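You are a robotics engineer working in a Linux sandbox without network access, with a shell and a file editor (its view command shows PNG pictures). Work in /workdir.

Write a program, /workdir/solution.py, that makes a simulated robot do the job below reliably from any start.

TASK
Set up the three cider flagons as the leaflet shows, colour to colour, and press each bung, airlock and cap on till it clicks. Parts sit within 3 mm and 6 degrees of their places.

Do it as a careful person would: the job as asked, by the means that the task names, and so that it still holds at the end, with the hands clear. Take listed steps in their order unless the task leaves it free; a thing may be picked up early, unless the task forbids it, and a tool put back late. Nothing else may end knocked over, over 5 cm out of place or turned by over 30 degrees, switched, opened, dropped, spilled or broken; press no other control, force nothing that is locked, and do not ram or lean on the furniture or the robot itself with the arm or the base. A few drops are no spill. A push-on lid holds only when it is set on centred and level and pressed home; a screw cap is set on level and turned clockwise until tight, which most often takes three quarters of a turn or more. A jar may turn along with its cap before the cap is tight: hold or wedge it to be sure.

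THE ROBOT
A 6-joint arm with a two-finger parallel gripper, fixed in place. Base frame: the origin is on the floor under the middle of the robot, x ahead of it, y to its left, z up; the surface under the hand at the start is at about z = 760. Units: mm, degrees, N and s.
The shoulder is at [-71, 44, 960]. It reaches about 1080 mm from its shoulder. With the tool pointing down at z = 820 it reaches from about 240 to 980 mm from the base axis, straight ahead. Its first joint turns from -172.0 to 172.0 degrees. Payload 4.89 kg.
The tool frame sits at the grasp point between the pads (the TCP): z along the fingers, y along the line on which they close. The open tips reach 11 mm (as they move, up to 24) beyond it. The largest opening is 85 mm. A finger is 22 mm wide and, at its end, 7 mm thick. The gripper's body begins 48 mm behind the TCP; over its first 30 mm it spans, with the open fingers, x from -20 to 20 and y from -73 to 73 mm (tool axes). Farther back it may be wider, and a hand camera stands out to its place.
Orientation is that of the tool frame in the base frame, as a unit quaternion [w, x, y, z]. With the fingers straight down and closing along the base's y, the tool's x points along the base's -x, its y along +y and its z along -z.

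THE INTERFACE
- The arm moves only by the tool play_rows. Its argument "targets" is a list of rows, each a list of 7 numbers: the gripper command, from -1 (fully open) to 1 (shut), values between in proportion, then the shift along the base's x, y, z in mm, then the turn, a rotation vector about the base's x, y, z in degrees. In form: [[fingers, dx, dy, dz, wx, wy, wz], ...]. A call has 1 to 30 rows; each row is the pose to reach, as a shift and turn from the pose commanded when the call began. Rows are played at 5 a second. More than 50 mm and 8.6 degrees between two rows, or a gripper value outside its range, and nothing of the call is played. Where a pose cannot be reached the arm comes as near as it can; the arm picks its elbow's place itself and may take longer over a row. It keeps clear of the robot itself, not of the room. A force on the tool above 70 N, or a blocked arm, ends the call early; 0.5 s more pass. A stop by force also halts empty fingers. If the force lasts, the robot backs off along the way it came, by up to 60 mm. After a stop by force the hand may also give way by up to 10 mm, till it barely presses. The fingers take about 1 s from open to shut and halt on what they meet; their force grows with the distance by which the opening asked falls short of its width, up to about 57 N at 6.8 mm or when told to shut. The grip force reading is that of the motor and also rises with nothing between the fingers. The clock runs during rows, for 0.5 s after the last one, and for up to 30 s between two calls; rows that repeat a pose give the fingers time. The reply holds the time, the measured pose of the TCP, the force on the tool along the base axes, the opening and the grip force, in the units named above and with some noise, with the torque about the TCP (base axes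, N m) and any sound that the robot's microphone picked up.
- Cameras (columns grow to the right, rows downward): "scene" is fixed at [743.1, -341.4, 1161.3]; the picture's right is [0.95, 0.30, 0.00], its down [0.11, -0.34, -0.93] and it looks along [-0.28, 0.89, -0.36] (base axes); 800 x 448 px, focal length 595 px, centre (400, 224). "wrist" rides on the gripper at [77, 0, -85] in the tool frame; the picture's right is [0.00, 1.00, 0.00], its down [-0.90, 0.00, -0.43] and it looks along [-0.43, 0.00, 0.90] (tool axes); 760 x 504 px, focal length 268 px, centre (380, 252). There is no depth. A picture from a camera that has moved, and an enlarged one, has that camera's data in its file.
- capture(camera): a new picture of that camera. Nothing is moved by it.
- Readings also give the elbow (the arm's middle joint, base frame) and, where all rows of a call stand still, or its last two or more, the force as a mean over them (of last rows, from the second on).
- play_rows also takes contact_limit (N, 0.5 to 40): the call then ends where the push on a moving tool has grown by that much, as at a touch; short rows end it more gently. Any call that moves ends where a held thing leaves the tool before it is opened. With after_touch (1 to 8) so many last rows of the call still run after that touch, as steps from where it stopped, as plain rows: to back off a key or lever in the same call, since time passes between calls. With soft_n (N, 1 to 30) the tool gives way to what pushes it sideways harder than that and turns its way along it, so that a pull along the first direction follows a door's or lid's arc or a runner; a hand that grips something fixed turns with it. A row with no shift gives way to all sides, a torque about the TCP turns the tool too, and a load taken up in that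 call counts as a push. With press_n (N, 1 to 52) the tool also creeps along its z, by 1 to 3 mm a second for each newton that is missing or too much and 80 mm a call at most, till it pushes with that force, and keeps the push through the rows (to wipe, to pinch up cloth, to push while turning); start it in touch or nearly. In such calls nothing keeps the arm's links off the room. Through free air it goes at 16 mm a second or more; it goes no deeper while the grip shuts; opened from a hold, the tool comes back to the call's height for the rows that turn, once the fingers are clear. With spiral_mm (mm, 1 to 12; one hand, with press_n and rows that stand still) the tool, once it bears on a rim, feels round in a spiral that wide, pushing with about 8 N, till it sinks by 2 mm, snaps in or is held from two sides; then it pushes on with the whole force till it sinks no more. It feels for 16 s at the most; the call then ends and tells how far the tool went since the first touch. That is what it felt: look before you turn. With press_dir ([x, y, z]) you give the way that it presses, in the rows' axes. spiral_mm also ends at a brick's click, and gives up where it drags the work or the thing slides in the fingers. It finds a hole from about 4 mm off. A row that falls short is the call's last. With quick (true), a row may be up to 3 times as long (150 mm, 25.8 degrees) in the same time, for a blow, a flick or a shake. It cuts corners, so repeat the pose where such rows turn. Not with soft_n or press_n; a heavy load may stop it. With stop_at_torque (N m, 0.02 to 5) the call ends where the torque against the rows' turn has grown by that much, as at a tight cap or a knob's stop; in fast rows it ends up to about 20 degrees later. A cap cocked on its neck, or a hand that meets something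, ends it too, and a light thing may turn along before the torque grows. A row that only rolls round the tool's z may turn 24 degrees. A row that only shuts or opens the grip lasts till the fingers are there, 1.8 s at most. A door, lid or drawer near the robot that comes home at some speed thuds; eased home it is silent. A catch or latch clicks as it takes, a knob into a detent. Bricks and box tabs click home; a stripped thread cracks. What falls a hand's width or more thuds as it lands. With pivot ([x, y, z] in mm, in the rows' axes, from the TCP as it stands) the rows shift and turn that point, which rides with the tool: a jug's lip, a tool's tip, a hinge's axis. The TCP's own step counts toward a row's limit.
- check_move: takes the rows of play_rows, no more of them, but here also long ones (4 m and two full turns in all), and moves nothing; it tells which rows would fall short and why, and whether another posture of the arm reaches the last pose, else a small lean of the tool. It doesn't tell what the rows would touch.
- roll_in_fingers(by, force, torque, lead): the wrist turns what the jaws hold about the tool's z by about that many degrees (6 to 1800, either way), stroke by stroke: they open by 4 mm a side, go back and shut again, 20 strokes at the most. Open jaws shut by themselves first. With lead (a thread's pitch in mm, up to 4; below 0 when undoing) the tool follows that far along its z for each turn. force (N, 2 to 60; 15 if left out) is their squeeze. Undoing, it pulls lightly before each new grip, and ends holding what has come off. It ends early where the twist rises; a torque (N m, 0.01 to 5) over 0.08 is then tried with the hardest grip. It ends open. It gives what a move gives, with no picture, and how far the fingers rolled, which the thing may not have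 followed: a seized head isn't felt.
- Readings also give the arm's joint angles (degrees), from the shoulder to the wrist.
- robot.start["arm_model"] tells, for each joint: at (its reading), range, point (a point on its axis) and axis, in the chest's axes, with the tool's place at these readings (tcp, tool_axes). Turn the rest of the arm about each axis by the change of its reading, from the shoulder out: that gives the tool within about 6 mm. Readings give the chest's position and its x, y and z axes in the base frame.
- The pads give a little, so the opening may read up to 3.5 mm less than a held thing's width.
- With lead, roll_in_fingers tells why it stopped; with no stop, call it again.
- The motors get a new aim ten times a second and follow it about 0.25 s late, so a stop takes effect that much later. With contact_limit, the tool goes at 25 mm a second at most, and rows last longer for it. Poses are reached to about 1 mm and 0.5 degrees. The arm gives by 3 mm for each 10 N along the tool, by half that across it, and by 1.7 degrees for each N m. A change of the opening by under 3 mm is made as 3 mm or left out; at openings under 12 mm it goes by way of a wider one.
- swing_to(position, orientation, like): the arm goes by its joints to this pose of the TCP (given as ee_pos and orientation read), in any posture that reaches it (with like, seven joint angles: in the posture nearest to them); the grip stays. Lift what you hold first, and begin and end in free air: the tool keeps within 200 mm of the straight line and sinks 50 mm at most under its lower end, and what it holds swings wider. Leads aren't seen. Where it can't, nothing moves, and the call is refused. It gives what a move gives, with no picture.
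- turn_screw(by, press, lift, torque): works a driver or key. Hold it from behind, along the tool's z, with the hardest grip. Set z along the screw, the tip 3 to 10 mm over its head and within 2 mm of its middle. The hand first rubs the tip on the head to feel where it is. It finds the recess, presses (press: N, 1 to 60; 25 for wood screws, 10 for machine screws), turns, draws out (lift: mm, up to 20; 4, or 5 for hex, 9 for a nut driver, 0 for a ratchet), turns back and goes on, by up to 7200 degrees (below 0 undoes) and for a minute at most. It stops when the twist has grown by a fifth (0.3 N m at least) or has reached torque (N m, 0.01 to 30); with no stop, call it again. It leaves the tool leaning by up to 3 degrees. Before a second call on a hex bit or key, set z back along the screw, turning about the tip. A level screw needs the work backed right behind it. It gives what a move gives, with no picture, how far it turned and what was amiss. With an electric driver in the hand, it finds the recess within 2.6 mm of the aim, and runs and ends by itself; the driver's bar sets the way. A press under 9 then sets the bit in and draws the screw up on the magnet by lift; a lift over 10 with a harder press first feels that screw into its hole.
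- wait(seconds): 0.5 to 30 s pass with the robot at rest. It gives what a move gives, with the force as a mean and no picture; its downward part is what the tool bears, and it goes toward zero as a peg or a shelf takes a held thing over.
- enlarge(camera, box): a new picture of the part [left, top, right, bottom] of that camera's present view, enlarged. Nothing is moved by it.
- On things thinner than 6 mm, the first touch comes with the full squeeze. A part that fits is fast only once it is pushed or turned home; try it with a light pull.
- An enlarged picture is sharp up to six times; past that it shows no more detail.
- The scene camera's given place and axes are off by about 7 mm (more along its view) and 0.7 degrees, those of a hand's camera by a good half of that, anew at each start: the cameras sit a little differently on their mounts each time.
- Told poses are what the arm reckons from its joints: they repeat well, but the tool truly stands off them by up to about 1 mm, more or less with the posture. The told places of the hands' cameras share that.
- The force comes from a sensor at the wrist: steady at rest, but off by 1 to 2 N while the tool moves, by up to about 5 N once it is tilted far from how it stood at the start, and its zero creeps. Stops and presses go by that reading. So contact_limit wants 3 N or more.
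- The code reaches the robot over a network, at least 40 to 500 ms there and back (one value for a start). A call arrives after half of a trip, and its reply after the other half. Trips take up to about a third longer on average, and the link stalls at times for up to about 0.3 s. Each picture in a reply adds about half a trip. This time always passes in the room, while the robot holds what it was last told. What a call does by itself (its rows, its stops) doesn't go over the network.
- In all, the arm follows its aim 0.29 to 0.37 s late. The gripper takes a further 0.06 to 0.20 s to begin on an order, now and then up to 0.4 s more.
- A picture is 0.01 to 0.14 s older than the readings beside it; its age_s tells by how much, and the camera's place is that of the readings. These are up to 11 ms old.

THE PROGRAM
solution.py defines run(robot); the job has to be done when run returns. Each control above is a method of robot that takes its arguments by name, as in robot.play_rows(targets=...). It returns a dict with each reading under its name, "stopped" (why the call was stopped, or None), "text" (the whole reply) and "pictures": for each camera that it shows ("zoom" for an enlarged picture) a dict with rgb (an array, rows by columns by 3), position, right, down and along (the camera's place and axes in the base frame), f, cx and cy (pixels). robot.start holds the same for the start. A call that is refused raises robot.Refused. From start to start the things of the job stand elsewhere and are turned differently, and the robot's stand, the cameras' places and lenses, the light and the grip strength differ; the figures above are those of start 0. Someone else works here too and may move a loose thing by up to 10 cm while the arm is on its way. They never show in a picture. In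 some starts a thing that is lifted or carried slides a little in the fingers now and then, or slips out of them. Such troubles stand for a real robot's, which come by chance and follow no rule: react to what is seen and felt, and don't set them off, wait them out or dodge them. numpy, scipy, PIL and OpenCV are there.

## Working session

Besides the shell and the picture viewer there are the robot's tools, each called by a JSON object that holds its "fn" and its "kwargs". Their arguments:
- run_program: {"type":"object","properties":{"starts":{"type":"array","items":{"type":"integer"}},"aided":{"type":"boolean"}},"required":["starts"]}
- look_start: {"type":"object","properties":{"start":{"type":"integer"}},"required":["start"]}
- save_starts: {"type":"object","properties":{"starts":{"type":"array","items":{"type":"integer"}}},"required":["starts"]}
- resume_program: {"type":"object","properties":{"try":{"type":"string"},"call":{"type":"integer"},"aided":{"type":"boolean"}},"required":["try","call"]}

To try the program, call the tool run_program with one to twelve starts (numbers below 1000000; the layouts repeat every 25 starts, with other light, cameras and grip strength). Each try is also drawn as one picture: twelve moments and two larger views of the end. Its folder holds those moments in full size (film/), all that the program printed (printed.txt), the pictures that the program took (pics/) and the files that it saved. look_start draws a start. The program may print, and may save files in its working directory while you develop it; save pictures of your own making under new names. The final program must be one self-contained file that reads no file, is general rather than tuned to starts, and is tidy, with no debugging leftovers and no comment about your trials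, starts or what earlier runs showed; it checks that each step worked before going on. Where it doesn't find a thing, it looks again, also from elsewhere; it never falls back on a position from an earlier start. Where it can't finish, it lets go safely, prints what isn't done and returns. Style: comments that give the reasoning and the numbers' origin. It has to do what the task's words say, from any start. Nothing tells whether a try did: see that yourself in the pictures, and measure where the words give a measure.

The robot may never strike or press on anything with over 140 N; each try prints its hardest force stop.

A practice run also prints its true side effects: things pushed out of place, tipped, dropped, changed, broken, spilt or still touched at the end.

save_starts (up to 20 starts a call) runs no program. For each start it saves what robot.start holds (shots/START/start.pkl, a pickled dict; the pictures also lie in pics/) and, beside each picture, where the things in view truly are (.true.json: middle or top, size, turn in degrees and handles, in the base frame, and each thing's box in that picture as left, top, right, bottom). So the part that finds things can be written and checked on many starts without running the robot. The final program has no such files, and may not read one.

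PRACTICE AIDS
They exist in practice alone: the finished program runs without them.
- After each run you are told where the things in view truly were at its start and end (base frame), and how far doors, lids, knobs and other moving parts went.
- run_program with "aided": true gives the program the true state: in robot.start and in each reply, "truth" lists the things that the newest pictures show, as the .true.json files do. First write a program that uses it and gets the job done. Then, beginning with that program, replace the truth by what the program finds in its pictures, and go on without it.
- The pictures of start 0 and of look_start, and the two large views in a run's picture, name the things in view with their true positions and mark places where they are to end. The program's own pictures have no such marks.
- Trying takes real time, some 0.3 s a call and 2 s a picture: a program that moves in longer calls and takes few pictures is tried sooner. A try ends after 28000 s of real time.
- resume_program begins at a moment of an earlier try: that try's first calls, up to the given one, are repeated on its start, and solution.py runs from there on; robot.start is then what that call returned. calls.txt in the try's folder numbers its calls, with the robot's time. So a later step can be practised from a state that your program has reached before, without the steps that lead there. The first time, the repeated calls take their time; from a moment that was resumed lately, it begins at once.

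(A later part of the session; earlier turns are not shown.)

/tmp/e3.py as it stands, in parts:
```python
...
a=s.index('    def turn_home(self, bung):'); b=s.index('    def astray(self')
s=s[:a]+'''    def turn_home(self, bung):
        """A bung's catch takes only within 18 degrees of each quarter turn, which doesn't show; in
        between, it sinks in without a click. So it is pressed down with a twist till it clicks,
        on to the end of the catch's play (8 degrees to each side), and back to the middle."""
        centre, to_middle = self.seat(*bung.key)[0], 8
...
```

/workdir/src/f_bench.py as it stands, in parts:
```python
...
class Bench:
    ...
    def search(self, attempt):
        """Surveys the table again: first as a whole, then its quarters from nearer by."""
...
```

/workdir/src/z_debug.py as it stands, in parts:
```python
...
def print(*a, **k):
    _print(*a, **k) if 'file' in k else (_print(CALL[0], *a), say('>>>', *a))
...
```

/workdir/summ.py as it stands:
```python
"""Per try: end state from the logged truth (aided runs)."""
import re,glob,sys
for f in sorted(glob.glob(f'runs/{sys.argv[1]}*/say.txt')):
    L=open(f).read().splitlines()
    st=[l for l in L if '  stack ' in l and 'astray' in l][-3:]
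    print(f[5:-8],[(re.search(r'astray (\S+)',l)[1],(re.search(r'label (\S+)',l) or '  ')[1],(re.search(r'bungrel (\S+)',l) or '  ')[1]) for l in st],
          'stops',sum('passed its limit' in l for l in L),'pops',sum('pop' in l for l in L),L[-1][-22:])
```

{"fn": "run_program", "kwargs": {"starts": [121,104,100,139], "aided": true}}

```text
start 121: the program ran to its end; ended at 1448 s after 713 calls; force stops 0; side effects: none; picture: runs/039_start121/film.png
truly, at the start (base frame, mm): stoneware flagon middle [473.0, 739.0, 807.0], turned -38.0 degrees; stoneware flagon middle [597.0, 855.0, 807.0], turned 53.0 degrees; stoneware flagon middle [344.0, 601.0, 807.0], turned 142.0 degrees; bung middle [441.0, 580.0, 753.0], turned 174.0 degrees; airlock middle [519.0, 344.0, 756.0], turned -85.0 degrees; dust cap middle [615.0, 252.0, 746.0], turned -54.0 degrees; bung middle [597.0, 731.0, 753.0], turned -62.0 degrees; airlock middle [890.0, 518.0, 756.0], turned 87.0 degrees; dust cap middle [495.0, 432.0, 746.0], turned 42.0 degrees; bung middle [717.0, 651.0, 753.0], turned -124.0 degrees; airlock middle [900.0, 301.0, 756.0], turned -103.0 degrees; dust cap middle [617.0, 373.0, 746.0], turned -27.0 degrees; apple middle [41.0, 567.0, 793.0], turned -153.0 degrees; apple middle [105.0, 630.0, 792.0], turned 130.0 degrees; apple middle [169.0, 694.0, 791.0], turned -145.0 degrees; quince middle [258.0, 774.0, 801.0], turned 44.0 degrees
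truly, at the end (base frame, mm): stoneware flagon middle [575.0, 638.0, 813.0], turned -46.0 degrees; stoneware flagon middle [653.0, 561.0, 813.0], turned -46.0 degrees; stoneware flagon middle [728.0, 484.0, 813.0], turned -45.0 degrees; bung middle [575.0, 638.0, 881.0], turned 135.0 degrees; airlock middle [575.0, 638.0, 907.0], turned -51.0 degrees; dust cap middle [575.0, 638.0, 940.0], turned 96.0 degrees; bung middle [653.0, 561.0, 881.0], turned -135.0 degrees; airlock middle [653.0, 561.0, 907.0], turned 71.0 degrees; dust cap middle [653.0, 561.0, 940.0], turned 42.0 degrees; bung middle [728.0, 484.0, 881.0], turned 136.0 degrees; airlock middle [728.0, 484.0, 907.0], turned -105.0 degrees; dust cap middle [728.0, 484.0, 940.0], turned 124.0 degrees
truly, parts that move: left balance pan turns from -10 (shut) to 10 (open) degrees: 0 at the start, 0 to 0 on the way, 0 at the end
71 Trying again: the red flagon is no longer where it was seen
713 All three flagons are set up.
713 end t 1448 cpu 97

start 104: the program ran to its end; ended at 1907 s after 806 calls; force stops 0; side effects: none; picture: runs/039_start104/film.png
truly, at the start (base frame, mm): stoneware flagon middle [473.0, 612.0, 807.0], turned 13.0 degrees; stoneware flagon middle [575.0, 745.0, 807.0], turned 122.0 degrees; stoneware flagon middle [338.0, 369.0, 807.0], turned -20.0 degrees; bung middle [680.0, 264.0, 753.0], turned 126.0 degrees; airlock middle [901.0, 339.0, 756.0], turned 70.0 degrees; dust cap middle [469.0, 319.0, 746.0], turned -93.0 degrees; bung middle [723.0, 569.0, 753.0], turned -164.0 degrees; airlock middle [569.0, 349.0, 756.0], turned -120.0 degrees; dust cap middle [711.0, 184.0, 746.0], turned 177.0 degrees; bung middle [466.0, 482.0, 753.0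], turned -148.0 degrees; airlock middle [598.0, 174.0, 756.0], turned 16.0 degrees; dust cap middle [808.0, 490.0, 746.0], turned 146.0 degrees; apple middle [169.0, 623.0, 791.0], turned -145.0 degrees; quince middle [258.0, 704.0, 801.0], turned 44.0 degrees; apple middle [106.0, 559.0, 792.0], turned 130.0 degrees; apple middle [41.0, 496.0, 793.0], turned -153.0 degrees
truly, at the end (base frame, mm): stoneware flagon middle [577.0, 566.0, 813.0], turned -45.0 degrees; stoneware flagon middle [653.0, 491.0, 813.0], turned -44.0 degrees; stoneware flagon middle [728.0, 414.0, 813.0], turned -42.0 degrees; bung middle [577.0, 566.0, 881.0], turned 45.0 degrees; airlock middle [577.0, 566.0, 907.0], turned 167.0 degrees; dust cap middle [577.0, 566.0, 940.0], turned -153.0 degrees; bung middle [653.0, 491.0, 881.0], turned 47.0 degrees; airlock middle [653.0, 491.0, 907.0], turned -119.0 degrees; dust cap middle [653.0, 491.0, 940.0], turned 147.0 degrees; bung middle [728.0, 414.0, 881.0], turned -131.0 degrees; airlock middle [728.0, 414.0, 907.0], turned -60.0 degrees; dust cap middle [728.0, 414.0, 940.0], turned -169.0 degrees
truly, parts that move: left balance pan turns from -10 (shut) to 10 (open) degrees: 0 at the start, 0 to 0 on the way, 0 at the end
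92 Trying again: the yellow flagon is no longer where it was seen
806 All three flagons are set up.
806 end t 1907 cpu 103

start 100: the program ran to its end; ended at 1479 s after 746 calls; force stops 0; side effects: none; picture: runs/039_start100/film.png
truly, at the start (base frame, mm): stoneware flagon middle [368.0, 611.0, 807.0], turned -30.0 degrees; stoneware flagon middle [467.0, 716.0, 807.0], turned -61.0 degrees; stoneware flagon middle [387.0, 336.0, 807.0], turned 125.0 degrees; bung middle [563.0, 226.0, 753.0], turned -35.0 degrees; airlock middle [482.0, 212.0, 756.0], turned -30.0 degrees; dust cap middle [496.0, 302.0, 746.0], turned 50.0 degrees; bung middle [553.0, 659.0, 753.0], turned -140.0 degrees; airlock middle [537.0, 443.0, 782.0], turned -22.0 degrees; dust cap middle [642.0, 195.0, 746.0], turned -136.0 degrees; bung middle [619.0, 617.0, 753.0], turned -109.0 degrees; airlock middle [598.0, 583.0, 756.0], turned 46.0 degrees; dust cap middle [413.0, 472.0, 746.0], turned -5.0 degrees; quince middle [187.0, 704.0, 801.0], turned 44.0 degrees; apple middle [98.0, 623.0, 791.0], turned -145.0 degrees; apple middle [35.0, 559.0, 792.0], turned 130.0 degrees; apple middle [-30.0, 496.0, 793.0], turned -153.0 degrees
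truly, at the end (base frame, mm): stoneware flagon middle [504.0, 567.0, 813.0], turned -44.0 degrees; stoneware flagon middle [581.0, 491.0, 813.0], turned -48.0 degrees; stoneware flagon middle [658.0, 415.0, 813.0], turned -45.0 degrees; bung middle [504.0, 567.0, 881.0], turned 47.0 degrees; airlock middle [504.0, 568.0, 907.0], turned 120.0 degrees; dust cap middle [504.0, 568.0, 940.0], turned 171.0 degrees; bung middle [581.0, 491.0, 881.0], turned 135.0 degrees; airlock middle [581.0, 491.0, 907.0], turned -132.0 degrees; dust cap middle [581.0, 491.0, 940.0], turned 168.0 degrees; bung middle [658.0, 415.0, 881.0], turned -136.0 degrees; airlock middle [658.0, 415.0, 907.0], turned -36.0 degrees; dust cap middle [658.0, 415.0, 940.0], turned -4.0 degrees
truly, parts that move: left balance pan turns from -10 (shut) to 10 (open) degrees: 0 at the start, 0 to 0 on the way, 0 at the end
746 All three flagons are set up.
746 end t 1479 cpu 104

start 139: the program ran to its end; ended at 1582 s after 776 calls; force stops 0; side effects: none; picture: runs/039_start139/film.png
truly, at the start (base frame, mm): stoneware flagon middle [531.0, 590.0, 807.0], turned 179.0 degrees; stoneware flagon middle [536.0, 405.0, 807.0], turned -88.0 degrees; stoneware flagon middle [528.0, 698.0, 807.0], turned -177.0 degrees; bung middle [221.0, 731.0, 753.0], turned -133.0 degrees; airlock middle [0.0, 533.0, 756.0], turned 97.0 degrees; dust cap middle [454.0, 826.0, 746.0], turned -168.0 degrees; bung middle [441.0, 485.0, 753.0], turned 177.0 degrees; airlock middle [240.0, 699.0, 756.0], turned -25.0 degrees; dust cap middle [132.0, 487.0, 746.0], turned -35.0 degrees; bung middle [261.0, 848.0, 753.0], turned 63.0 degrees; airlock middle [90.0, 729.0, 756.0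], turned -113.0 degrees; dust cap middle [385.0, 764.0, 746.0], turned -88.0 degrees; cider flagons leaflet middle [219.0, 338.0, 873.0], turned -179.0 degrees; tumbler middle [740.0, 400.0, 808.0], turned 180.0 degrees
truly, at the end (base frame, mm): stoneware flagon middle [393.0, 593.0, 813.0], turned -178.0 degrees; stoneware flagon middle [284.0, 592.0, 813.0], turned -179.0 degrees; stoneware flagon middle [178.0, 593.0, 813.0], turned -178.0 degrees; bung middle [393.0, 593.0, 881.0], turned -175.0 degrees; airlock middle [393.0, 593.0, 907.0], turned -53.0 degrees; dust cap middle [393.0, 593.0, 940.0], turned 177.0 degrees; bung middle [284.0, 592.0, 881.0], turned -178.0 degrees; airlock middle [284.0, 592.0, 907.0], turned -126.0 degrees; dust cap middle [284.0, 592.0, 940.0], turned -110.0 degrees; bung middle [178.0, 593.0, 881.0], turned 2.0 degrees; airlock middle [178.0, 593.0, 907.0], turned 149.0 degrees; dust cap middle [178.0, 593.0, 940.0], turned 62.0 degrees; airlock stand middle [65.0, 582.0, 755.0], turned 180.0 degrees; cider flagons leaflet middle [219.0, 338.0, 873.0], turned -179.0 degrees
truly, parts that move: left balance pan turns from -10 (shut) to 10 (open) degrees: 0 at the start, 0 to 0 on the way, 0 at the end; balance beam turns from 0 (shut) to 8 (open) degrees: -0 at the start, -0 to -0 on the way, -0 at the end
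776 All three flagons are set up.
776 end t 1582 cpu 213
```

```bash
cd /workdir; cp old/final_v1.py solution.py; python summ.py 039; grep -n "passed its limit\|left the tool\|>>>\|out of reach" runs/039*/say.txt | cut -c1-220
```

```text
039_start100 [('2.0', '1', '1'), ('-2.2', '1', '3'), ('-0.0', '0', '-1')] stops 0 pops 0 >>> end t 1479 cpu 104
039_start104 [('-0.2', '-0', '0'), ('1.0', '0', '1'), ('3.0', '0', '1')] stops 0 pops 0 >>> end t 1907 cpu 103
039_start121 [('-1.0', '-0', '1'), ('-0.1', '1', '1'), ('0.0', '-0', '1')] stops 0 pops 0  >>> end t 1448 cpu 97
039_start139 [('0.9', '-1', '3'), ('0.3', '-1', '1'), ('1.1', '-1', '0')] stops 0 pops 0 >>> end t 1582 cpu 213
runs/039_start100/say.txt:186:746 t1479 >>> All three flagons are set up.
runs/039_start100/say.txt:187:746 t1479 >>> end t 1479 cpu 104
runs/039_start104/say.txt:22:92 t261 >>> Trying again: the yellow flagon is no longer where it was seen
runs/039_start104/say.txt:200:806 t1907 >>> All three flagons are set up.
runs/039_start104/say.txt:201:806 t1907 >>> end t 1907 cpu 103
runs/039_start121/say.txt:17:71 t198 >>> Trying again: the red flagon is no longer where it was seen
runs/039_start121/say.txt:182:713 t1448 >>> All three flagons are set up.
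runs/039_start121/say.txt:183:713 t1448 >>> end t 1448 cpu 97
runs/039_start139/say.txt:192:776 t1582 >>> All three flagons are set up.
runs/039_start139/say.txt:193:776 t1582 >>> end t 1582 cpu 213
```

```bash
cd /workdir; cmp solution.py old/final_v1.py && echo final in place; grep -B3 -A1 "heard: snap" runs/039_start121/trace.txt | cut -c1-200 | head -70
```

```text
final in place
214 t481.5 n1 d [ 0. -0.  0.] at [577.3 637.4 908. ] miss [ 1.7 -1.4  4.9] F [ 3.6 -0.5  9.2] T [-0.27, 0.04, 0.03] gap 30.8/61  
215 t482.4 n1 d [ 0. -0.  0.] at [577.  637.4 908. ] miss [ 1.4 -1.4  4.9] F [ 3.2 -2.8  9.7] T [-0.26, 0.18, 0.05] gap 30.8/60  
216 t483.4 n1 d [ 0. -0.  0.] at [577.4 637.6 907.9] miss [ 1.7 -1.2  4.8] F [ 2.2 -3.4  9.2] T [-0.31, 0.01, 0.04] gap 30.8/61  
217 t484.4 n1 d [ 0. -0.  0.] at [576.7 638.1 908.1] miss [ 1.  -0.7  5. ] F [ 3.4 -0.8 10. ] T [-0.2, -0.02, 0.06] gap 30.8/61   heard: snap
218 t485.7 n3 d [ 0.1 -0.1  0. ] at [576.1 637.8 907.8] miss [ 0.4 -0.9  4.7] F [ 0.9 -2.7  9. ] T [-0.13, 0.17, 0.1] gap 29.9/57  
--
293 t635.8 n3 d [ 0.   0.  -2.5] at [652.6 560.  922.2] miss [-0.1  0.  12.3] F [-2.8 -1.9 22.8] T [-0.16, 0.24, -0.02] gap 0.0/50  
294 t637.1 n3 d [ 0.   0.  -2.5] at [652.5 560.1 921.7] miss [-0.2  0.1 14.3] F [-3.5 -2.4 26. ] T [-0.17, 0.23, 0.0] gap 0.0/51  
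295 t638.5 n3 d [ 0.   0.  -2.5] at [652.5 560.1 921.3] miss [-0.2  0.1 16.4] F [-3.9 -2.6 29.8] T [-0.19, 0.28, -0.01] gap 0.0/51  
296 t639.8 n3 d [ 0.   0.  -2.5] at [652.6 560.1 917.2] miss [-0.1  0.1 14.8] F [-3.  -2.1 27.8] T [-0.14, 0.22, -0.02] gap 0.0/51   heard: snap
297 t641.6 n5 d [-0.2  0.3 28. ] at [652.7 560.2 930.4] miss [ 0.2 -0.1  0. ] F [ 0.3  0.1 -0.2] T [-0.02, 0.05, -0.03] gap 0.0/44  
--
375 t807.9 n3 d [0. 0. 0.] at [727.4 485.3 907.7] miss [-0.3  0.4  0.4] F [0.4 0.1 0.8] T [-0.03, 0.03, -0.01] gap 30.8/61  
376 t809.7 n5 d [ 0.   0.  -4.8] at [727.4 485.3 907.7] miss [-0.3  0.4  5.1] F [-0.6 -0.7  9.7] T [0.0, 0.15, 0.0] gap 30.8/61  
377 t810.6 n1 d [-0. -0.  0.] at [727.4 485.6 907.7] miss [-0.3  0.7  5.1] F [-0.5  0.5  8.3] T [-0.09, 0.08, -0.01] gap 30.8/61  
378 t811.6 n1 d [-0. -0.  0.] at [728.1 484.7 907.6] miss [ 0.5 -0.2  5. ] F [-0.8 -0.9  9. ] T [-0.06, 0.06, -0.06] gap 29.9/60   heard: snap
379 t813.0 n3 d [-0.1 -0.   0. ] at [728.  484.7 907.5] miss [ 0.4 -0.1  4.9] F [ 0.5 -2.   9.2] T [-0.1, 0.19, 0.16] gap 29.9/60  
--
456 t961.0 n3 d [ 0.   0.  -2.5] at [576.1 638.1 966.7] miss [0.2 0.  7.2] F [ 0.  -0.3 12.7] T [-0.03, 0.09, -0.01] gap 22.0/1  
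457 t962.4 n3 d [ 0.   0.  -2.5] at [576.1 638.2 966.5] miss [0.2 0.1 9.5] F [-0.7 -0.6 17.6] T [-0.07, 0.11, -0.01] gap 22.4/1  
458 t963.7 n3 d [ 0.   0.  -2.5] at [576.3 638.1 966.4] miss [ 0.4  0.  11.9] F [-1.2 -1.4 21.4] T [-0.06, 0.11, -0.01] gap 22.4/2  
459 t965.1 n3 d [ 0.   0.  -2.5] at [575.9 637.8 965.5] miss [ 0.  -0.3 13.5] F [-1.4 -1.4 24.7] T [-0.12, 0.23, -0.01] gap 22.4/1   heard: snap
460 t966.8 n5 d [-0.2 -0.  23. ] at [576.1 638.1 974.8] miss [ 0.4  0.  -0.2] F [0.6 0.1 0. ] T [-0.01, 0.04, -0.03] gap 22.0/0  
--
500 t1044.1 n3 d [ 0.   0.  -2.5] at [653.3 560.5 966.7] miss [0.3 0.1 7.2] F [ 0.1 -0.3 12.9] T [-0.04, 0.2, 0.01] gap 21.6/0  
501 t1045.5 n3 d [ 0.   0.  -2.5] at [653.4 560.4 966.6] miss [0.4 0.  9.6] F [-0.7 -0.6 17.9] T [-0.1, 0.22, 0.0] gap 21.6/1  
502 t1046.8 n3 d [ 0.   0.  -2.5] at [653.5 560.4 966.5] miss [ 0.5  0.  12. ] F [-1.1 -0.9 21.4] T [-0.1, 0.27, 0.01] gap 22.0/2  
503 t1048.2 n3 d [ 0.   0.  -2.5] at [653.2 560.4 965.3] miss [ 0.2  0.  13.3] F [-1.7 -1.5 23.7] T [-0.18, 0.36, 0.0] gap 22.0/2   heard: snap
504 t1050.0 n5 d [ 0.4  0.3 23. ] at [652.8 561.1 974.6] miss [-0.6  0.4 -0.4] F [0.6 0.4 0.1] T [-0.04, 0.06, -0.03] gap 21.6/0  
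--
545 t1131.7 n3 d [ 0.   0.  -2.5] at [727.4 484.2 966.6] miss [0.3 0.2 4.8] F [0.1 0.2 8.8] T [-0.04, 0.09, -0.01] gap 22.0/1  
546 t1133.0 n3 d [ 0.   0.  -2.5] at [728.  484.  966.5] miss [0.9 0.  7.2] F [-0.3  0.2 12.4] T [-0.06, 0.09, -0.02] gap 22.0/1  
547 t1134.4 n3 d [ 0.   0.  -2.5] at [728.1 483.9 966.4] miss [ 1.  -0.1  9.6] F [-0.9 -0.1 17.6] T [-0.1, 0.14, 0.0] gap 22.0/1  
548 t1135.7 n3 d [ 0.   0.  -2.5] at [727.4 483.9 965.4] miss [ 0.3 -0.1 11.1] F [-0.9 -0.3 19.6] T [0.03, 0.07, 0.0] gap 22.0/1   heard: snap
549 t1137.5 n5 d [ 0.2 -0.4 20.5] at [727.7 483.1 974.5] miss [ 0.4 -0.5 -0.3] F [ 0.8  0.6 -0.3] T [-0.05, 0.11, -0.01] gap 22.0/0  
--
587 t1210.0 n3 d [ 0.   0.  -2.5] at [575.5 638.4 970.4] miss [-0.1  0.1  2.3] F [0.4 0.4 5.5] T [-0.05, 0.07, -0.01] gap 0.0/51  
588 t1211.3 n3 d [ 0.   0.  -2.5] at [575.6 638.5 970.2] miss [0.  0.2 4.6] F [0.9 0.2 8.9] T [-0.04, 0.17, 0.01] gap 0.0/51  
589 t1212.7 n3 d [ 0.   0.  -2.5] at [575.4 638.4 970.1] miss [-0.2  0.1  7. ] F [ 0.6  0.2 12.7] T [-0.04, 0.13, 0.0] gap 0.0/51  
590 t1214.0 n3 d [ 0.   0.  -2.5] at [575.5 637.9 969.4] miss [-0.1 -0.4  8.8] F [ 1.7  0.1 14.5] T [-0.01, 0.09, -0.01] gap 0.0/51   heard: snap
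591 t1215.8 n5 d [-0.6 -0.1 18.6] at [574.3 638.  979.2] miss [-0.7 -0.2  0. ] F [ 0.6  0.3 -0.1] T [0.0, 0.06, -0.01] gap 0.0/48  
--
630 t1293.3 n3 d [ 0.   0.  -2.5] at [653.  561.2 970.7] miss [0.  0.  2.4] F [0.5 0.6 4.1] T [-0.07, 0.07, 0.01] gap 0.0/51  
631 t1294.6 n3 d [ 0.   0.  -2.5] at [653.1 561.2 970.5] miss [0.1 0.  4.7] F [0.  0.4 9.3] T [-0.05, 0.04, 0.01] gap 0.0/51  
632 t1296.0 n3 d [ 0.   0.  -2.5] at [653.2 561.3 970.3] miss [0.2 0.1 7. ] F [ 0.1  0.5 12.9] T [-0.07, 0.06, 0.0] gap 0.0/51  
633 t1297.3 n3 d [ 0.   0.  -2.5] at [653.3 561.3 970.1] miss [0.3 0.1 9.3] F [ 0.5  0.7 15.8] T [-0.05, 0.01, 0.01] gap 0.0/51   heard: snap
634 t1299.1 n5 d [ 0.2 -0.1 18.4] at [653.4 561.3 979.1] miss [ 0.2  0.2 -0.1] F [ 0.3  0.7 -0.1] T [-0.09, 0.05, 0.0] gap 0.0/48  
--
675 t1376.6 n3 d [ 0.   0.  -2.5] at [728.5 484.3 970.5] miss [ 0.3 -0.1  9.5] F [ 0.5  0.7 17.7] T [-0.03, 0.09, 0.01] gap 0.0/51  
676 t1378.0 n3 d [ 0.   0.  -2.5] at [728.7 484.6 970.3] miss [ 0.5  0.2 11.8] F [-1.  -0.2 21.3] T [-0.07, 0.17, 0.01] gap 0.0/51  
677 t1379.3 n3 d [ 0.   0.  -2.5] at [728.7 484.6 970.1] miss [ 0.5  0.2 14.1] F [-1.9 -0.9 24.8] T [-0.02, 0.12, 0.0] gap 0.0/51  
678 t1380.7 n3 d [ 0.   0.  -2.5] at [728.2 484.3 969.1] miss [ 0.  -0.1 15.6] F [-1.5 -3.  28.5] T [-0.1, 0.24, 0.01] gap 0.0/50   heard: snap
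679 t1382.5 n5 d [-0.1 -0.3 25.7] at [728.4 484.1 979.1] miss [ 0.3 -0.  -0.1] F [ 0.3  0.4 -0.3] T [-0.07, 0.04, -0.01] gap 0.0/48  
```

```bash
cd /workdir; grep -h -B2 "passed its limit\|force on the tool" runs/0{27,28,31,34}_*/trace.txt | cut -c1-230 | head -60
```

```text
45 t130.4 n9 d [-13.2 -54.    0. ] at [557.5 111.1 842.1] miss [-0.   0.1  0.1] F [1.5 0.1 0.7] T [-0.12, 0.18, 0.21] gap 31.6/32  
47 t133.2 n7 d [  0.   0. -50.] at [557.8 110.9 791.9] miss [ 0.3 -0.1 -0.1] F [ 1.6 -0.1  0.5] T [-0.07, 0.16, 0.2] gap 31.6/32  
48 t136.9 n18 d [  0.   0. -35.] at [557.8 110.8 767.4] miss [ 0.3 -0.2 10.4] F [ 1.7 -0.1  1.5] T [-0.02, 0.16, 0.2] gap 31.6/32 4.0 stopped in row 15: the force on the tool changed by as much 
--
70 t184.6 n4 d [ 0.  0. -1.] at [617.6  30.2 834.3] miss [-0.3  0.7  0.1] F [0.  0.1 0.1] T [0.0, 0.03, -0.01] gap 69.7/28  
72 t187.4 n7 d [ -0.   -0.1 -50. ] at [618.3  29.8 784.5] miss [0.4 0.4 0.4] F [ 0.  -0.   0.2] T [0.01, -0.02, 0.0] gap 69.7/28  
73 t191.1 n18 d [  0.   0. -35.] at [618.   30.  759.7] miss [ 0.1  0.6 10.6] F [0.1 0.  0.7] T [0.0, -0.02, 0.01] gap 69.7/27 4.0 stopped in row 16: the force on the tool changed by as much 
--
95 t236.7 n14 d [138.7 -46.4   6.1] at [508.  564.9 925.1] miss [ 0.2 -0.3 -0.6] F [-0.1  0.4 -6.5] T [-0.09, -0.05, -0.01] gap 34.0/57  
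97 t239.0 n5 d [  0.3  -0.3 -20. ] at [507.8 564.7 905.5] miss [-0.2 -0.2 -0.2] F [-0.   0.5 -6.3] T [-0.09, -0.04, 0.0] gap 34.0/56  
98 t242.3 n16 d [  0.   0. -31.] at [507.8 565.3 886.6] miss [-0.2  0.4 11.9] F [ 0.   0.1 -4.5] T [-0.07, -0.05, 0.0] gap 34.0/57 6.0 stopped in row 13: the force on the tool changed by as much 
--
127 t300.5 n8 d [-54.9 -24.4  -3.2] at [582.8 490.2 925.4] miss [ 0.2 -0.3 -0.2] F [ 0.2  0.3 -6.4] T [-0.07, 0.04, 0.0] gap 33.3/57  
129 t303.0 n5 d [ -0.1   0.1 -19.8] at [582.6 490.2 905.6] miss [ 0.1 -0.5 -0.2] F [-0.1 -0.  -6.1] T [0.02, -0.02, -0.01] gap 33.3/57  
130 t306.3 n16 d [  0.   0. -31.] at [582.4 490.6 886.2] miss [-0.1 -0.1 11.4] F [-0.4 -0.2 -4.5] T [0.03, -0.09, -0.02] gap 33.3/57 6.0 stopped in row 13: the force on the tool changed by as much 
--
161 t374.1 n9 d [10.   7.  -1.8] at [659.3 412.8 925.6] miss [ 0.2 -0.2  0.3] F [-0.5 -0.2 -6.3] T [0.05, -0.02, 0.0] gap 34.0/57  
163 t376.5 n5 d [ -0.   -0.2 -20. ] at [659.2 412.8 905.5] miss [ 0.1 -0.1  0.2] F [-0.1  0.  -6. ] T [0.01, 0.03, 0.0] gap 34.0/56  
164 t379.8 n16 d [  0.   0. -31.] at [659.1 412.8 885.7] miss [ 0.  -0.1 11.4] F [-0.5 -0.1 -4.2] T [-0.03, -0.07, -0.02] gap 34.0/57 6.0 stopped in row 14: the force on the tool changed by as much 
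--
194 t447.9 n5 d [0. 0. 0.] at [504.7 566.7 980.9] miss [-0.2 -0.   0.1] F [-0.  -0.1  0.6] T [0.03, 0.01, -0.01] gap 22.8/23  
197 t450.8 n7 d [ -0.1   0.1 -56.2] at [505.2 566.6 924.3] miss [ 0.4 -0.2 -0.3] F [-0.5  0.5  0.9] T [-0.07, -0.06, 0.0] gap 29.6/57  
198 t453.9 n15 d [  0.   0. -30.] at [505.  566.7 906. ] miss [ 0.2 -0.1 11.4] F [0.  0.3 1.9] T [-0.01, -0.01, 0.0] gap 29.9/57 6.0 stopped in row 13: the force on the tool changed by as much 
--
202 t462.1 n3 d [0. 0. 0.] at [504.5 566.5 940.6] miss [-0.2 -0.6 -0.3] F [-0.3 -0.1  1.4] T [-0.02, 0.03, 0.01] gap 0.0/35  
203 t463.6 n4 d [0. 0. 0.] at [504.5 566.5 940.6] miss [-0.2 -0.6 -0.3] F [-0.4 -0.   1.4] T [0.0, -0.02, 0.01] gap 0.0/35  
204 t467.3 n17 d [  0.    0.  -32.7] at [504.7 566.4 917.6] miss [ 0.  -0.7  9.4] F [-0.9  0.3  1.5] T [-0.02, -0.12, 0.02] gap 0.0/35 4.0 stopped in row 15: the force on the tool changed by as much 
--
299 t634.4 n7 d [  0.1   0.3 -56. ] at [582.5 489.1 925.3] miss [ 0.7  0.4 -0.1] F [-0.4 -0.4  1.7] T [0.1, -0.04, 0.01] gap 30.3/56  
300 t635.5 n2 d [-0.5 -0.3  0.1] at [582.5 489.1 925.3] miss [ 1.1  0.7 -0.2] F [-0.4 -0.4  1.8] T [0.05, -0.04, 0.02] gap 30.9/57  
301 t637.7 n16 d [  0.    0.  -30.1] at [582.1 489.1 917.6] miss [ 0.7  0.7 22.2] F [-0.5 -0.4  2.6] T [0.05, -0.07, 0.0] gap 30.9/57 6.0 stopped in row 8: the force on the tool changed by as much a
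--
317 t663.7 n4 d [0. 0. 0.] at [582.3 488.3 940.7] miss [-0.1 -0.7 -0.2] F [-0.5 -0.1  2.1] T [-0.01, 0.0, 0.01] gap 0.0/46  
318 t664.9 n2 d [0.1 0.5 0.2] at [582.1 489.4 940.7] miss [-0.4 -0.  -0.4] F [-0.3  0.   2.1] T [0.01, -0.03, 0.0] gap 0.0/46  
319 t668.6 n17 d [  0.    0.  -32.9] at [582.4 489.6 917.5] miss [-0.1  0.2  9.3] F [-0.1 -0.2  2.2] T [0.04, -0.01, 0.0] gap 0.0/45 4.0 stopped in row 15: the force on the tool changed by as much 
--
380 t780.2 n6 d [ -0.5 -11.3   0. ] at [658.4 413.3 981.2] miss [-0.2  0.1 -0. ] F [-0.3  0.2  1.4] T [-0.05, 0.0, -0.02] gap 22.8/24  
383 t783.9 n7 d [  0.    0.2 -56.1] at [658.4 413.3 924.6] miss [-0.2 -0.1 -0.5] F [-0.3 -0.3  2. ] T [0.04, 0.03, 0.01] gap 29.9/57  
384 t785.9 n15 d [  0.   0. -30.] at [659.  413.7 917.5] miss [ 0.4  0.3 22.4] F [1.7 1.3 4.1] T [0.13, -0.12, -0.01] gap 28.9/56 6.0 stopped in row 7: the force on the tool changed by as much a
--
403 t816.9 n4 d [0. 0. 0.] at [657.1 413.1 940.3] miss [-1.  -0.5 -0.6] F [-0.6 -0.3  2.1] T [0.04, -0.04, 0.01] gap 0.0/45  
404 t818.1 n2 d [0.7 0.3 0.4] at [658.2 413.2 940.1] miss [-0.6 -0.7 -1.3] F [-0.6 -0.1  2.3] T [0.0, -0.03, -0.01] gap 0.0/45  
405 t821.4 n17 d [  0.    0.  -33.1] at [657.9 413.6 918.4] miss [-0.9 -0.3 10.2] F [-0.7 -0.4  2.7] T [0.08, -0.04, 0.0] gap 0.0/45 4.0 stopped in row 14: the force on the tool changed by as much 
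--
467 t939.3 n20 d [-51.3  73.2  52.8] at [500.4 575.9 999.1] miss [ 0.5  0.3 -0.1] F [-1.6 -2.1  0.9] T [0.3, -0.04, 0.2] gap 31.6/26  
470 t942.4 n7 d [ -0.1   0.5 -47. ] at [500.3 576.5 951.8] miss [ 0.4  0.4 -0.4] F [-1.8 -1.6  1.4] T [0.29, -0.06, 0.21] gap 31.6/27  
471 t946.4 n20 d [  0.   0. -39.] at [499.8 576.4 926. ] miss [-0.1  0.3 12.8] F [-1.5 -1.6  2.6] T [0.28, -0.07, 0.21] gap 31.6/28 6.0 stopped in row 17: the force on the tool changed by as much 
--
475 t956.4 n3 d [0. 0. 0.] at [505.6 565.9 979.7] miss [ 0.3 -0.4 -0. ] F [-0.4 -0.9  2.3] T [0.13, -0.03, 0.01] gap 22.4/0  
476 t958.0 n4 d [0. 0. 0.] at [505.6 565.9 979.7] miss [ 0.3 -0.4 -0. ] F [-0.4 -0.9  2.3] T [0.13, 0.0, 0.0] gap 22.4/0  
477 t960.4 n12 d [  0.    0.  -23.5] at [505.5 565.7 966.7] miss [ 0.2 -0.6 10.5] F [-0.4 -0.6  3.2] T [0.1, -0.04, 0.0] gap 22.4/0 4.0 stopped in row 9: the force on the tool changed by as much a
--
481 t965.8 n3 d [ 0.   0.  -2.5] at [505.2 566.4 965.6] miss [-0.3  0.7  8.9] F [-2.8 -2.5 20. ] T [0.0, 0.1, -0.01] gap 22.4/0   heard: snap
482 t967.6 n5 d [-0.2  0.6 18. ] at [505.3 566.2 974.7] miss [-0.  -0.1  0. ] F [-0.3 -0.7  1.7] T [0.12, 0.0, -0.01] gap 22.4/0  
483 t969.8 n10 d [  0.    0.  -18.5] at [505.3 566.2 965.9] miss [-0.  -0.1  9.7] F [-0.3 -0.7  2.9] T [0.12, -0.02, 0.01] gap 22.4/0 4.0 stopped in row 8: the force on the tool changed by as much a
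--
514 t1032.3 n7 d [  0.3   0.3 -46.9] at [590.8 481.4 952. ] miss [-0.6  0.4 -0.2] F [2.2 0.3 2.3] T [-0.25, 0.04, 0.23] gap 31.6/27  
515 t1033.5 n2 d [ 0.4 -0.3  0.1] at [591.9 481.8 952. ] miss [ 0.1  1.1 -0.3] F [ 2.  -0.1  2.3] T [-0.14, 0.05, 0.17] gap 31.6/27  
516 t1037.5 n20 d [  0.    0.  -39.1] at [592.1 480.8 925.9] miss [ 0.3  0.1 12.7] F [2.3 0.  3.7] T [-0.14, 0.05, 0.18] gap 31.6/27 6.0 stopped in row 17: the force on the tool changed by as much 
--
```

```bash
cd /workdir; cat > t24.py <<'E'
import re,glob
rows=[]
for f in sorted(glob.glob('runs/0[23]*/trace.txt')):
    L=open(f).read().splitlines()
    for i,l in enumerate(L):
        if i and ('snap' in l or 'passed its' in l) :
            g=lambda l:(float(re.search(r'at \[([^\]]*)',l)[1].split()[2]),float(re.search(r'F \[([^\]]*)',l)[1].split()[2]),float(re.search(r'gap ([\d.]+)',l)[1]))
            try: a,b=g(L[i-1]),g(l)
            except Exception: continue
            if a[0]-b[0]>2.5 or 'passed its' in l: rows.append((a[1],round(a[0]-b[0],1),b[1],b[2],'STOP' if 'passed its' in l else '',f[5:-10],l.split()[0]))
for r in sorted(rows): print(*r)
E
python t24.py | tail -70; grep -h "passed its" runs/0[23]*/say.txt | cut -c1-260
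```

```text
13.9 4.0 12.4 30.8  028_start11 174
18.9 3.9 17.2 30.9  031_start21 275
21.9 4.2 18.9 30.8  039_start100 316
22.3 4.4 18.1 0.0  034_start8 450
23.1 4.1 19.9 30.4  027_start7 215
23.4 4.1 2.7 0.0 STOP 034_start22 213
24.1 4.1 20.7 30.4  028_start16 439
24.8 4.5 22.7 28.8  028_start10 451
25.0 4.2 3.1 0.0 STOP 031_start23 342
26.6 4.8 22.9 31.0  026_start2 275
27.1 3.7 23.7 0.0  031_start22 204
28.0 3.7 2.7 0.0 STOP 028_start10 358
29.4 4.4 26.3 28.7  026_start8 441
29.8 4.1 27.8 0.0  039_start121 296
30.0 4.0 27.1 28.8  026_start1 494
30.5 4.5 27.0 30.4  027_start7 389
31.0 4.1 1.2 0.0 STOP 031_start18 412
33.1 4.3 27.5 30.9  027_start0 311
33.8 5.2 29.8 30.7  026_start8 353
34.2 4.9 28.9 28.3  026_start1 404
34.4 5.4 29.7 30.4  027_start5 397
36.2 4.0 34.6 0.0  034_start8 374
36.5 4.2 33.3 0.0  034_start1 320
36.6 3.8 32.6 0.0  034_start17 417
37.6 3.7 2.7 0.0 STOP 034_start17 508
40.4 3.6 38.0 0.0  034_start24 330
44.4 3.1 -4.3 28.9  027_start4 505
45.7 4.9 40.8 28.6  027_start0 397
358 t747    ! ['heard: snap'] stopped in row 3: the force on the tool passed its limit at 74 N (the readings are from after the stop); the commanded pose is now the measured one F [0.4, 0.0, 2.7]
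412 t904    ! ['heard: snap'] stopped in row 3: the force on the tool passed its limit at 70 N (the readings are from after the stop); the commanded pose is now the measured one F [-0.1, 0.9, 1.2]
342 t854    ! ['heard: snap'] stopped in row 3: the force on the tool passed its limit at 70 N (the readings are from after the stop); the commanded pose is now the measured one F [-1.5, 0.2, 3.1]
508 t1058    ! ['heard: snap'] stopped in row 2: the force on the tool passed its limit at 75 N (the readings are from after the stop); the commanded pose is now the measured one F [-0.7, 0.5, 2.7]
213 t538    ! ['heard: snap'] stopped in row 3: the force on the tool passed its limit at 70 N (the readings are from after the stop); the commanded pose is now the measured one F [-1.4, -0.8, 2.7]
```

```bash
cd /workdir; python - <<'E'
for d in ('039_start121','038_start121','038_start100'):
    L=[l.split() for l in open(f'runs/{d}/calls.txt') if l[0].isdigit()]
    t=[float(l[1]) for l in L]; dt=[0]+[round(b-a,1) for a,b in zip(t,t[1:])]
    print(d, set(' '.join(l[3:]) for l in L))
    i=0
    while i<len(L):
        j=i
        while j<len(L) and L[j][3]=='play_rows' and 1.25<=dt[j]<=1.45: j+=1
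        if j-i>=3: print(' ',L[i][0],'-',L[j-1][0],'t',t[i],'n',j-i,'then',dt[j:j+4])
        i=max(j,i+1)
E
```

```text
039_start121 {'capture', 'play_rows', 'enlarge'}
  273 - 281 t 603.2 n 9 then [2.4, 1.7, 1.6, 2.8]
  289 - 296 t 630.4 n 8 then [1.8, 2.4, 1.7, 4.7]
  352 - 357 t 764.8 n 6 then [1.5, 1.4, 1.3, 1.4]
  359 - 362 t 774.4 n 4 then [2.6, 1.7, 1.8, 3.6]
  454 - 459 t 958.3 n 6 then [1.7, 2.3, 1.6, 4.5]
  498 - 503 t 1041.4 n 6 then [1.8, 1.1, 2.2, 1.5]
  544 - 548 t 1130.3 n 5 then [1.8, 1.1, 2.1, 1.6]
  587 - 590 t 1210.0 n 4 then [1.8, 1.2, 2.1, 1.6]
  630 - 633 t 1293.3 n 4 then [1.8, 2.0, 1.6, 4.7]
  672 - 678 t 1372.6 n 7 then [1.8, 2.1, 1.6, 5.3]
038_start121 {'capture', 'play_rows', 'enlarge'}
  176 - 184 t 417.1 n 9 then [2.5, 1.8, 1.5, 2.8]
  192 - 200 t 444.3 n 9 then [1.5, 1.2, 2.5, 1.8]
  255 - 262 t 568.7 n 8 then [2.3, 1.8, 1.7, 2.8]
  270 - 277 t 594.6 n 8 then [1.6, 2.4, 1.8, 4.6]
  457 - 462 t 958.6 n 6 then [1.8, 2.3, 1.5, 4.5]
  501 - 506 t 1040.7 n 6 then [1.8, 1.1, 2.2, 1.6]
  548 - 552 t 1130.8 n 5 then [1.8, 2.2, 1.5, 4.7]
  591 - 594 t 1209.9 n 4 then [1.8, 2.0, 1.6, 4.9]
  633 - 637 t 1290.9 n 5 then [1.7, 1.2, 2.3, 1.5]
  680 - 686 t 1389.1 n 7 then [1.7, 2.0, 1.6, 5.3]
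038_start100 {'capture', 'play_rows', 'enlarge'}
  320 - 327 t 690.8 n 8 then [2.1, 1.7, 1.5, 2.8]
  335 - 339 t 716.0 n 5 then [1.1, 1.5, 2.5, 1.7]
  485 - 491 t 1010.1 n 7 then [1.7, 2.0, 1.5, 5.1]
  533 - 538 t 1101.7 n 6 then [1.7, 2.1, 1.6, 4.4]
  610 - 614 t 1252.7 n 5 then [1.7, 1.1, 2.2, 1.5]
  713 - 718 t 1461.2 n 6 then [1.7, 2.1, 1.5, 5.2]
  757 - 761 t 1541.1 n 5 then [1.7, 2.1, 1.6, 5.0]
  828 - 833 t 1694.1 n 6 then [1.7, 2.0, 1.5, 5.1]
```

```bash
cd /workdir; cat > solution.py <<'E'
def run(robot):
    print([l for l in robot.start["text"].splitlines() if l.startswith(("stopped", "heard", "ee_pos", "finger_gap"))], robot.start.get("stopped"))
E
```

```text
(no output)
```

{"fn": "resume_program", "kwargs": {"try": "038_start121", "call": 201}}

```text
start 121: the program ran to its end; ended at 457 s after 0 calls; force stops 1, the hardest at 89 N; side effects: none; picture: runs/040_start121/film.png
truly, at the start (base frame, mm): stoneware flagon middle [473.0, 739.0, 807.0], turned -38.0 degrees; stoneware flagon middle [597.0, 855.0, 807.0], turned 53.0 degrees; stoneware flagon middle [344.0, 601.0, 807.0], turned 142.0 degrees; bung middle [441.0, 580.0, 753.0], turned 174.0 degrees; airlock middle [519.0, 344.0, 756.0], turned -85.0 degrees; dust cap middle [615.0, 252.0, 746.0], turned -54.0 degrees; bung middle [597.0, 731.0, 753.0], turned -62.0 degrees; airlock middle [890.0, 518.0, 756.0], turned 87.0 degrees; dust cap middle [495.0, 432.0, 746.0], turned 42.0 degrees; bung middle [717.0, 651.0, 753.0], turned -124.0 degrees; airlock middle [900.0, 301.0, 756.0], turned -103.0 degrees; dust cap middle [617.0, 373.0, 746.0], turned -27.0 degrees; apple middle [41.0, 567.0, 793.0], turned -153.0 degrees; apple middle [105.0, 630.0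, 792.0], turned 130.0 degrees; apple middle [169.0, 694.0, 791.0], turned -145.0 degrees; quince middle [258.0, 774.0, 801.0], turned 44.0 degrees
truly, at the end (base frame, mm): stoneware flagon middle [575.0, 639.0, 813.0], turned -45.0 degrees; stoneware flagon middle [653.0, 560.0, 813.0], turned -46.0 degrees; stoneware flagon middle [729.0, 484.0, 813.0], turned -46.0 degrees; bung middle [575.0, 639.0, 881.0], turned -37.0 degrees; airlock middle [519.0, 344.0, 756.0], turned -85.0 degrees; dust cap middle [615.0, 252.0, 746.0], turned -54.0 degrees; bung middle [597.0, 731.0, 753.0], turned -62.0 degrees; airlock middle [402.0, 391.0, 756.0], turned -90.0 degrees; dust cap middle [495.0, 432.0, 746.0], turned 42.0 degrees; bung middle [717.0, 651.0, 753.0], turned -124.0 degrees; airlock middle [900.0, 301.0, 756.0], turned -103.0 degrees; dust cap middle [617.0, 373.0, 746.0], turned -27.0 degrees; cider flagons leaflet middle [867.0, 705.0, 873.0], turned -45.0 degrees; quince middle [258.0, 774.0, 801.0], turned 44.0 degrees; airlock stand middle [815.0, 413.0, 755.0], turned -45.0 degrees; tumbler middle [466.0, 1018.0, 808.0], turned -45.0 degrees
truly, parts that move: left balance pan turns from -10 (shut) to 10 (open) degrees: 0 at the start, 0 to 0 on the way, 0 at the end
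['ee_pos: [576.1, 638.9, 931.6]', 'finger_gap: 0.0'] None
```

{"fn": "resume_program", "kwargs": {"try": "038_start121", "call": 278}}

```text
start 121: the program ran to its end; ended at 606 s after 0 calls; force stops 1, the hardest at 70 N; side effects: none; picture: runs/041_start121/film.png
truly, at the start (base frame, mm): stoneware flagon middle [473.0, 739.0, 807.0], turned -38.0 degrees; stoneware flagon middle [597.0, 855.0, 807.0], turned 53.0 degrees; stoneware flagon middle [344.0, 601.0, 807.0], turned 142.0 degrees; bung middle [441.0, 580.0, 753.0], turned 174.0 degrees; airlock middle [519.0, 344.0, 756.0], turned -85.0 degrees; dust cap middle [615.0, 252.0, 746.0], turned -54.0 degrees; bung middle [597.0, 731.0, 753.0], turned -62.0 degrees; airlock middle [890.0, 518.0, 756.0], turned 87.0 degrees; dust cap middle [495.0, 432.0, 746.0], turned 42.0 degrees; bung middle [717.0, 651.0, 753.0], turned -124.0 degrees; airlock middle [900.0, 301.0, 756.0], turned -103.0 degrees; dust cap middle [617.0, 373.0, 746.0], turned -27.0 degrees; apple middle [41.0, 567.0, 793.0], turned -153.0 degrees; apple middle [105.0, 630.0, 792.0], turned 130.0 degrees; apple middle [169.0, 694.0, 791.0], turned -145.0 degrees; quince middle [258.0, 774.0, 801.0], turned 44.0 degrees
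truly, at the end (base frame, mm): stoneware flagon middle [575.0, 638.0, 813.0], turned -43.0 degrees; stoneware flagon middle [653.0, 561.0, 813.0], turned -46.0 degrees; stoneware flagon middle [729.0, 484.0, 813.0], turned -46.0 degrees; bung middle [575.0, 638.0, 881.0], turned -42.0 degrees; airlock middle [519.0, 344.0, 756.0], turned -85.0 degrees; dust cap middle [615.0, 252.0, 746.0], turned -54.0 degrees; bung middle [653.0, 561.0, 881.0], turned -137.0 degrees; airlock middle [402.0, 391.0, 756.0], turned -90.0 degrees; dust cap middle [495.0, 432.0, 746.0], turned 42.0 degrees; bung middle [717.0, 651.0, 753.0], turned -124.0 degrees; airlock middle [900.0, 301.0, 756.0], turned -103.0 degrees; dust cap middle [617.0, 373.0, 746.0], turned -27.0 degrees; cider flagons leaflet middle [867.0, 705.0, 873.0], turned -45.0 degrees; airlock stand middle [815.0, 413.0, 755.0], turned -45.0 degrees; cheese mould middle [841.0, 231.0, 771.0], turned -45.0 degrees
truly, parts that move: left balance pan turns from -10 (shut) to 10 (open) degrees: 0 at the start, 0 to 0 on the way, 0 at the end
['ee_pos: [653.1, 559.7, 928.7]', 'finger_gap: 0.0'] None
```

```bash
cd /workdir; cp old/final_v1.py solution.py
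```

```text
(no output)
```

```bash
cd /workdir; cmp solution.py old/final_v1.py && echo final
```

```text
final
```

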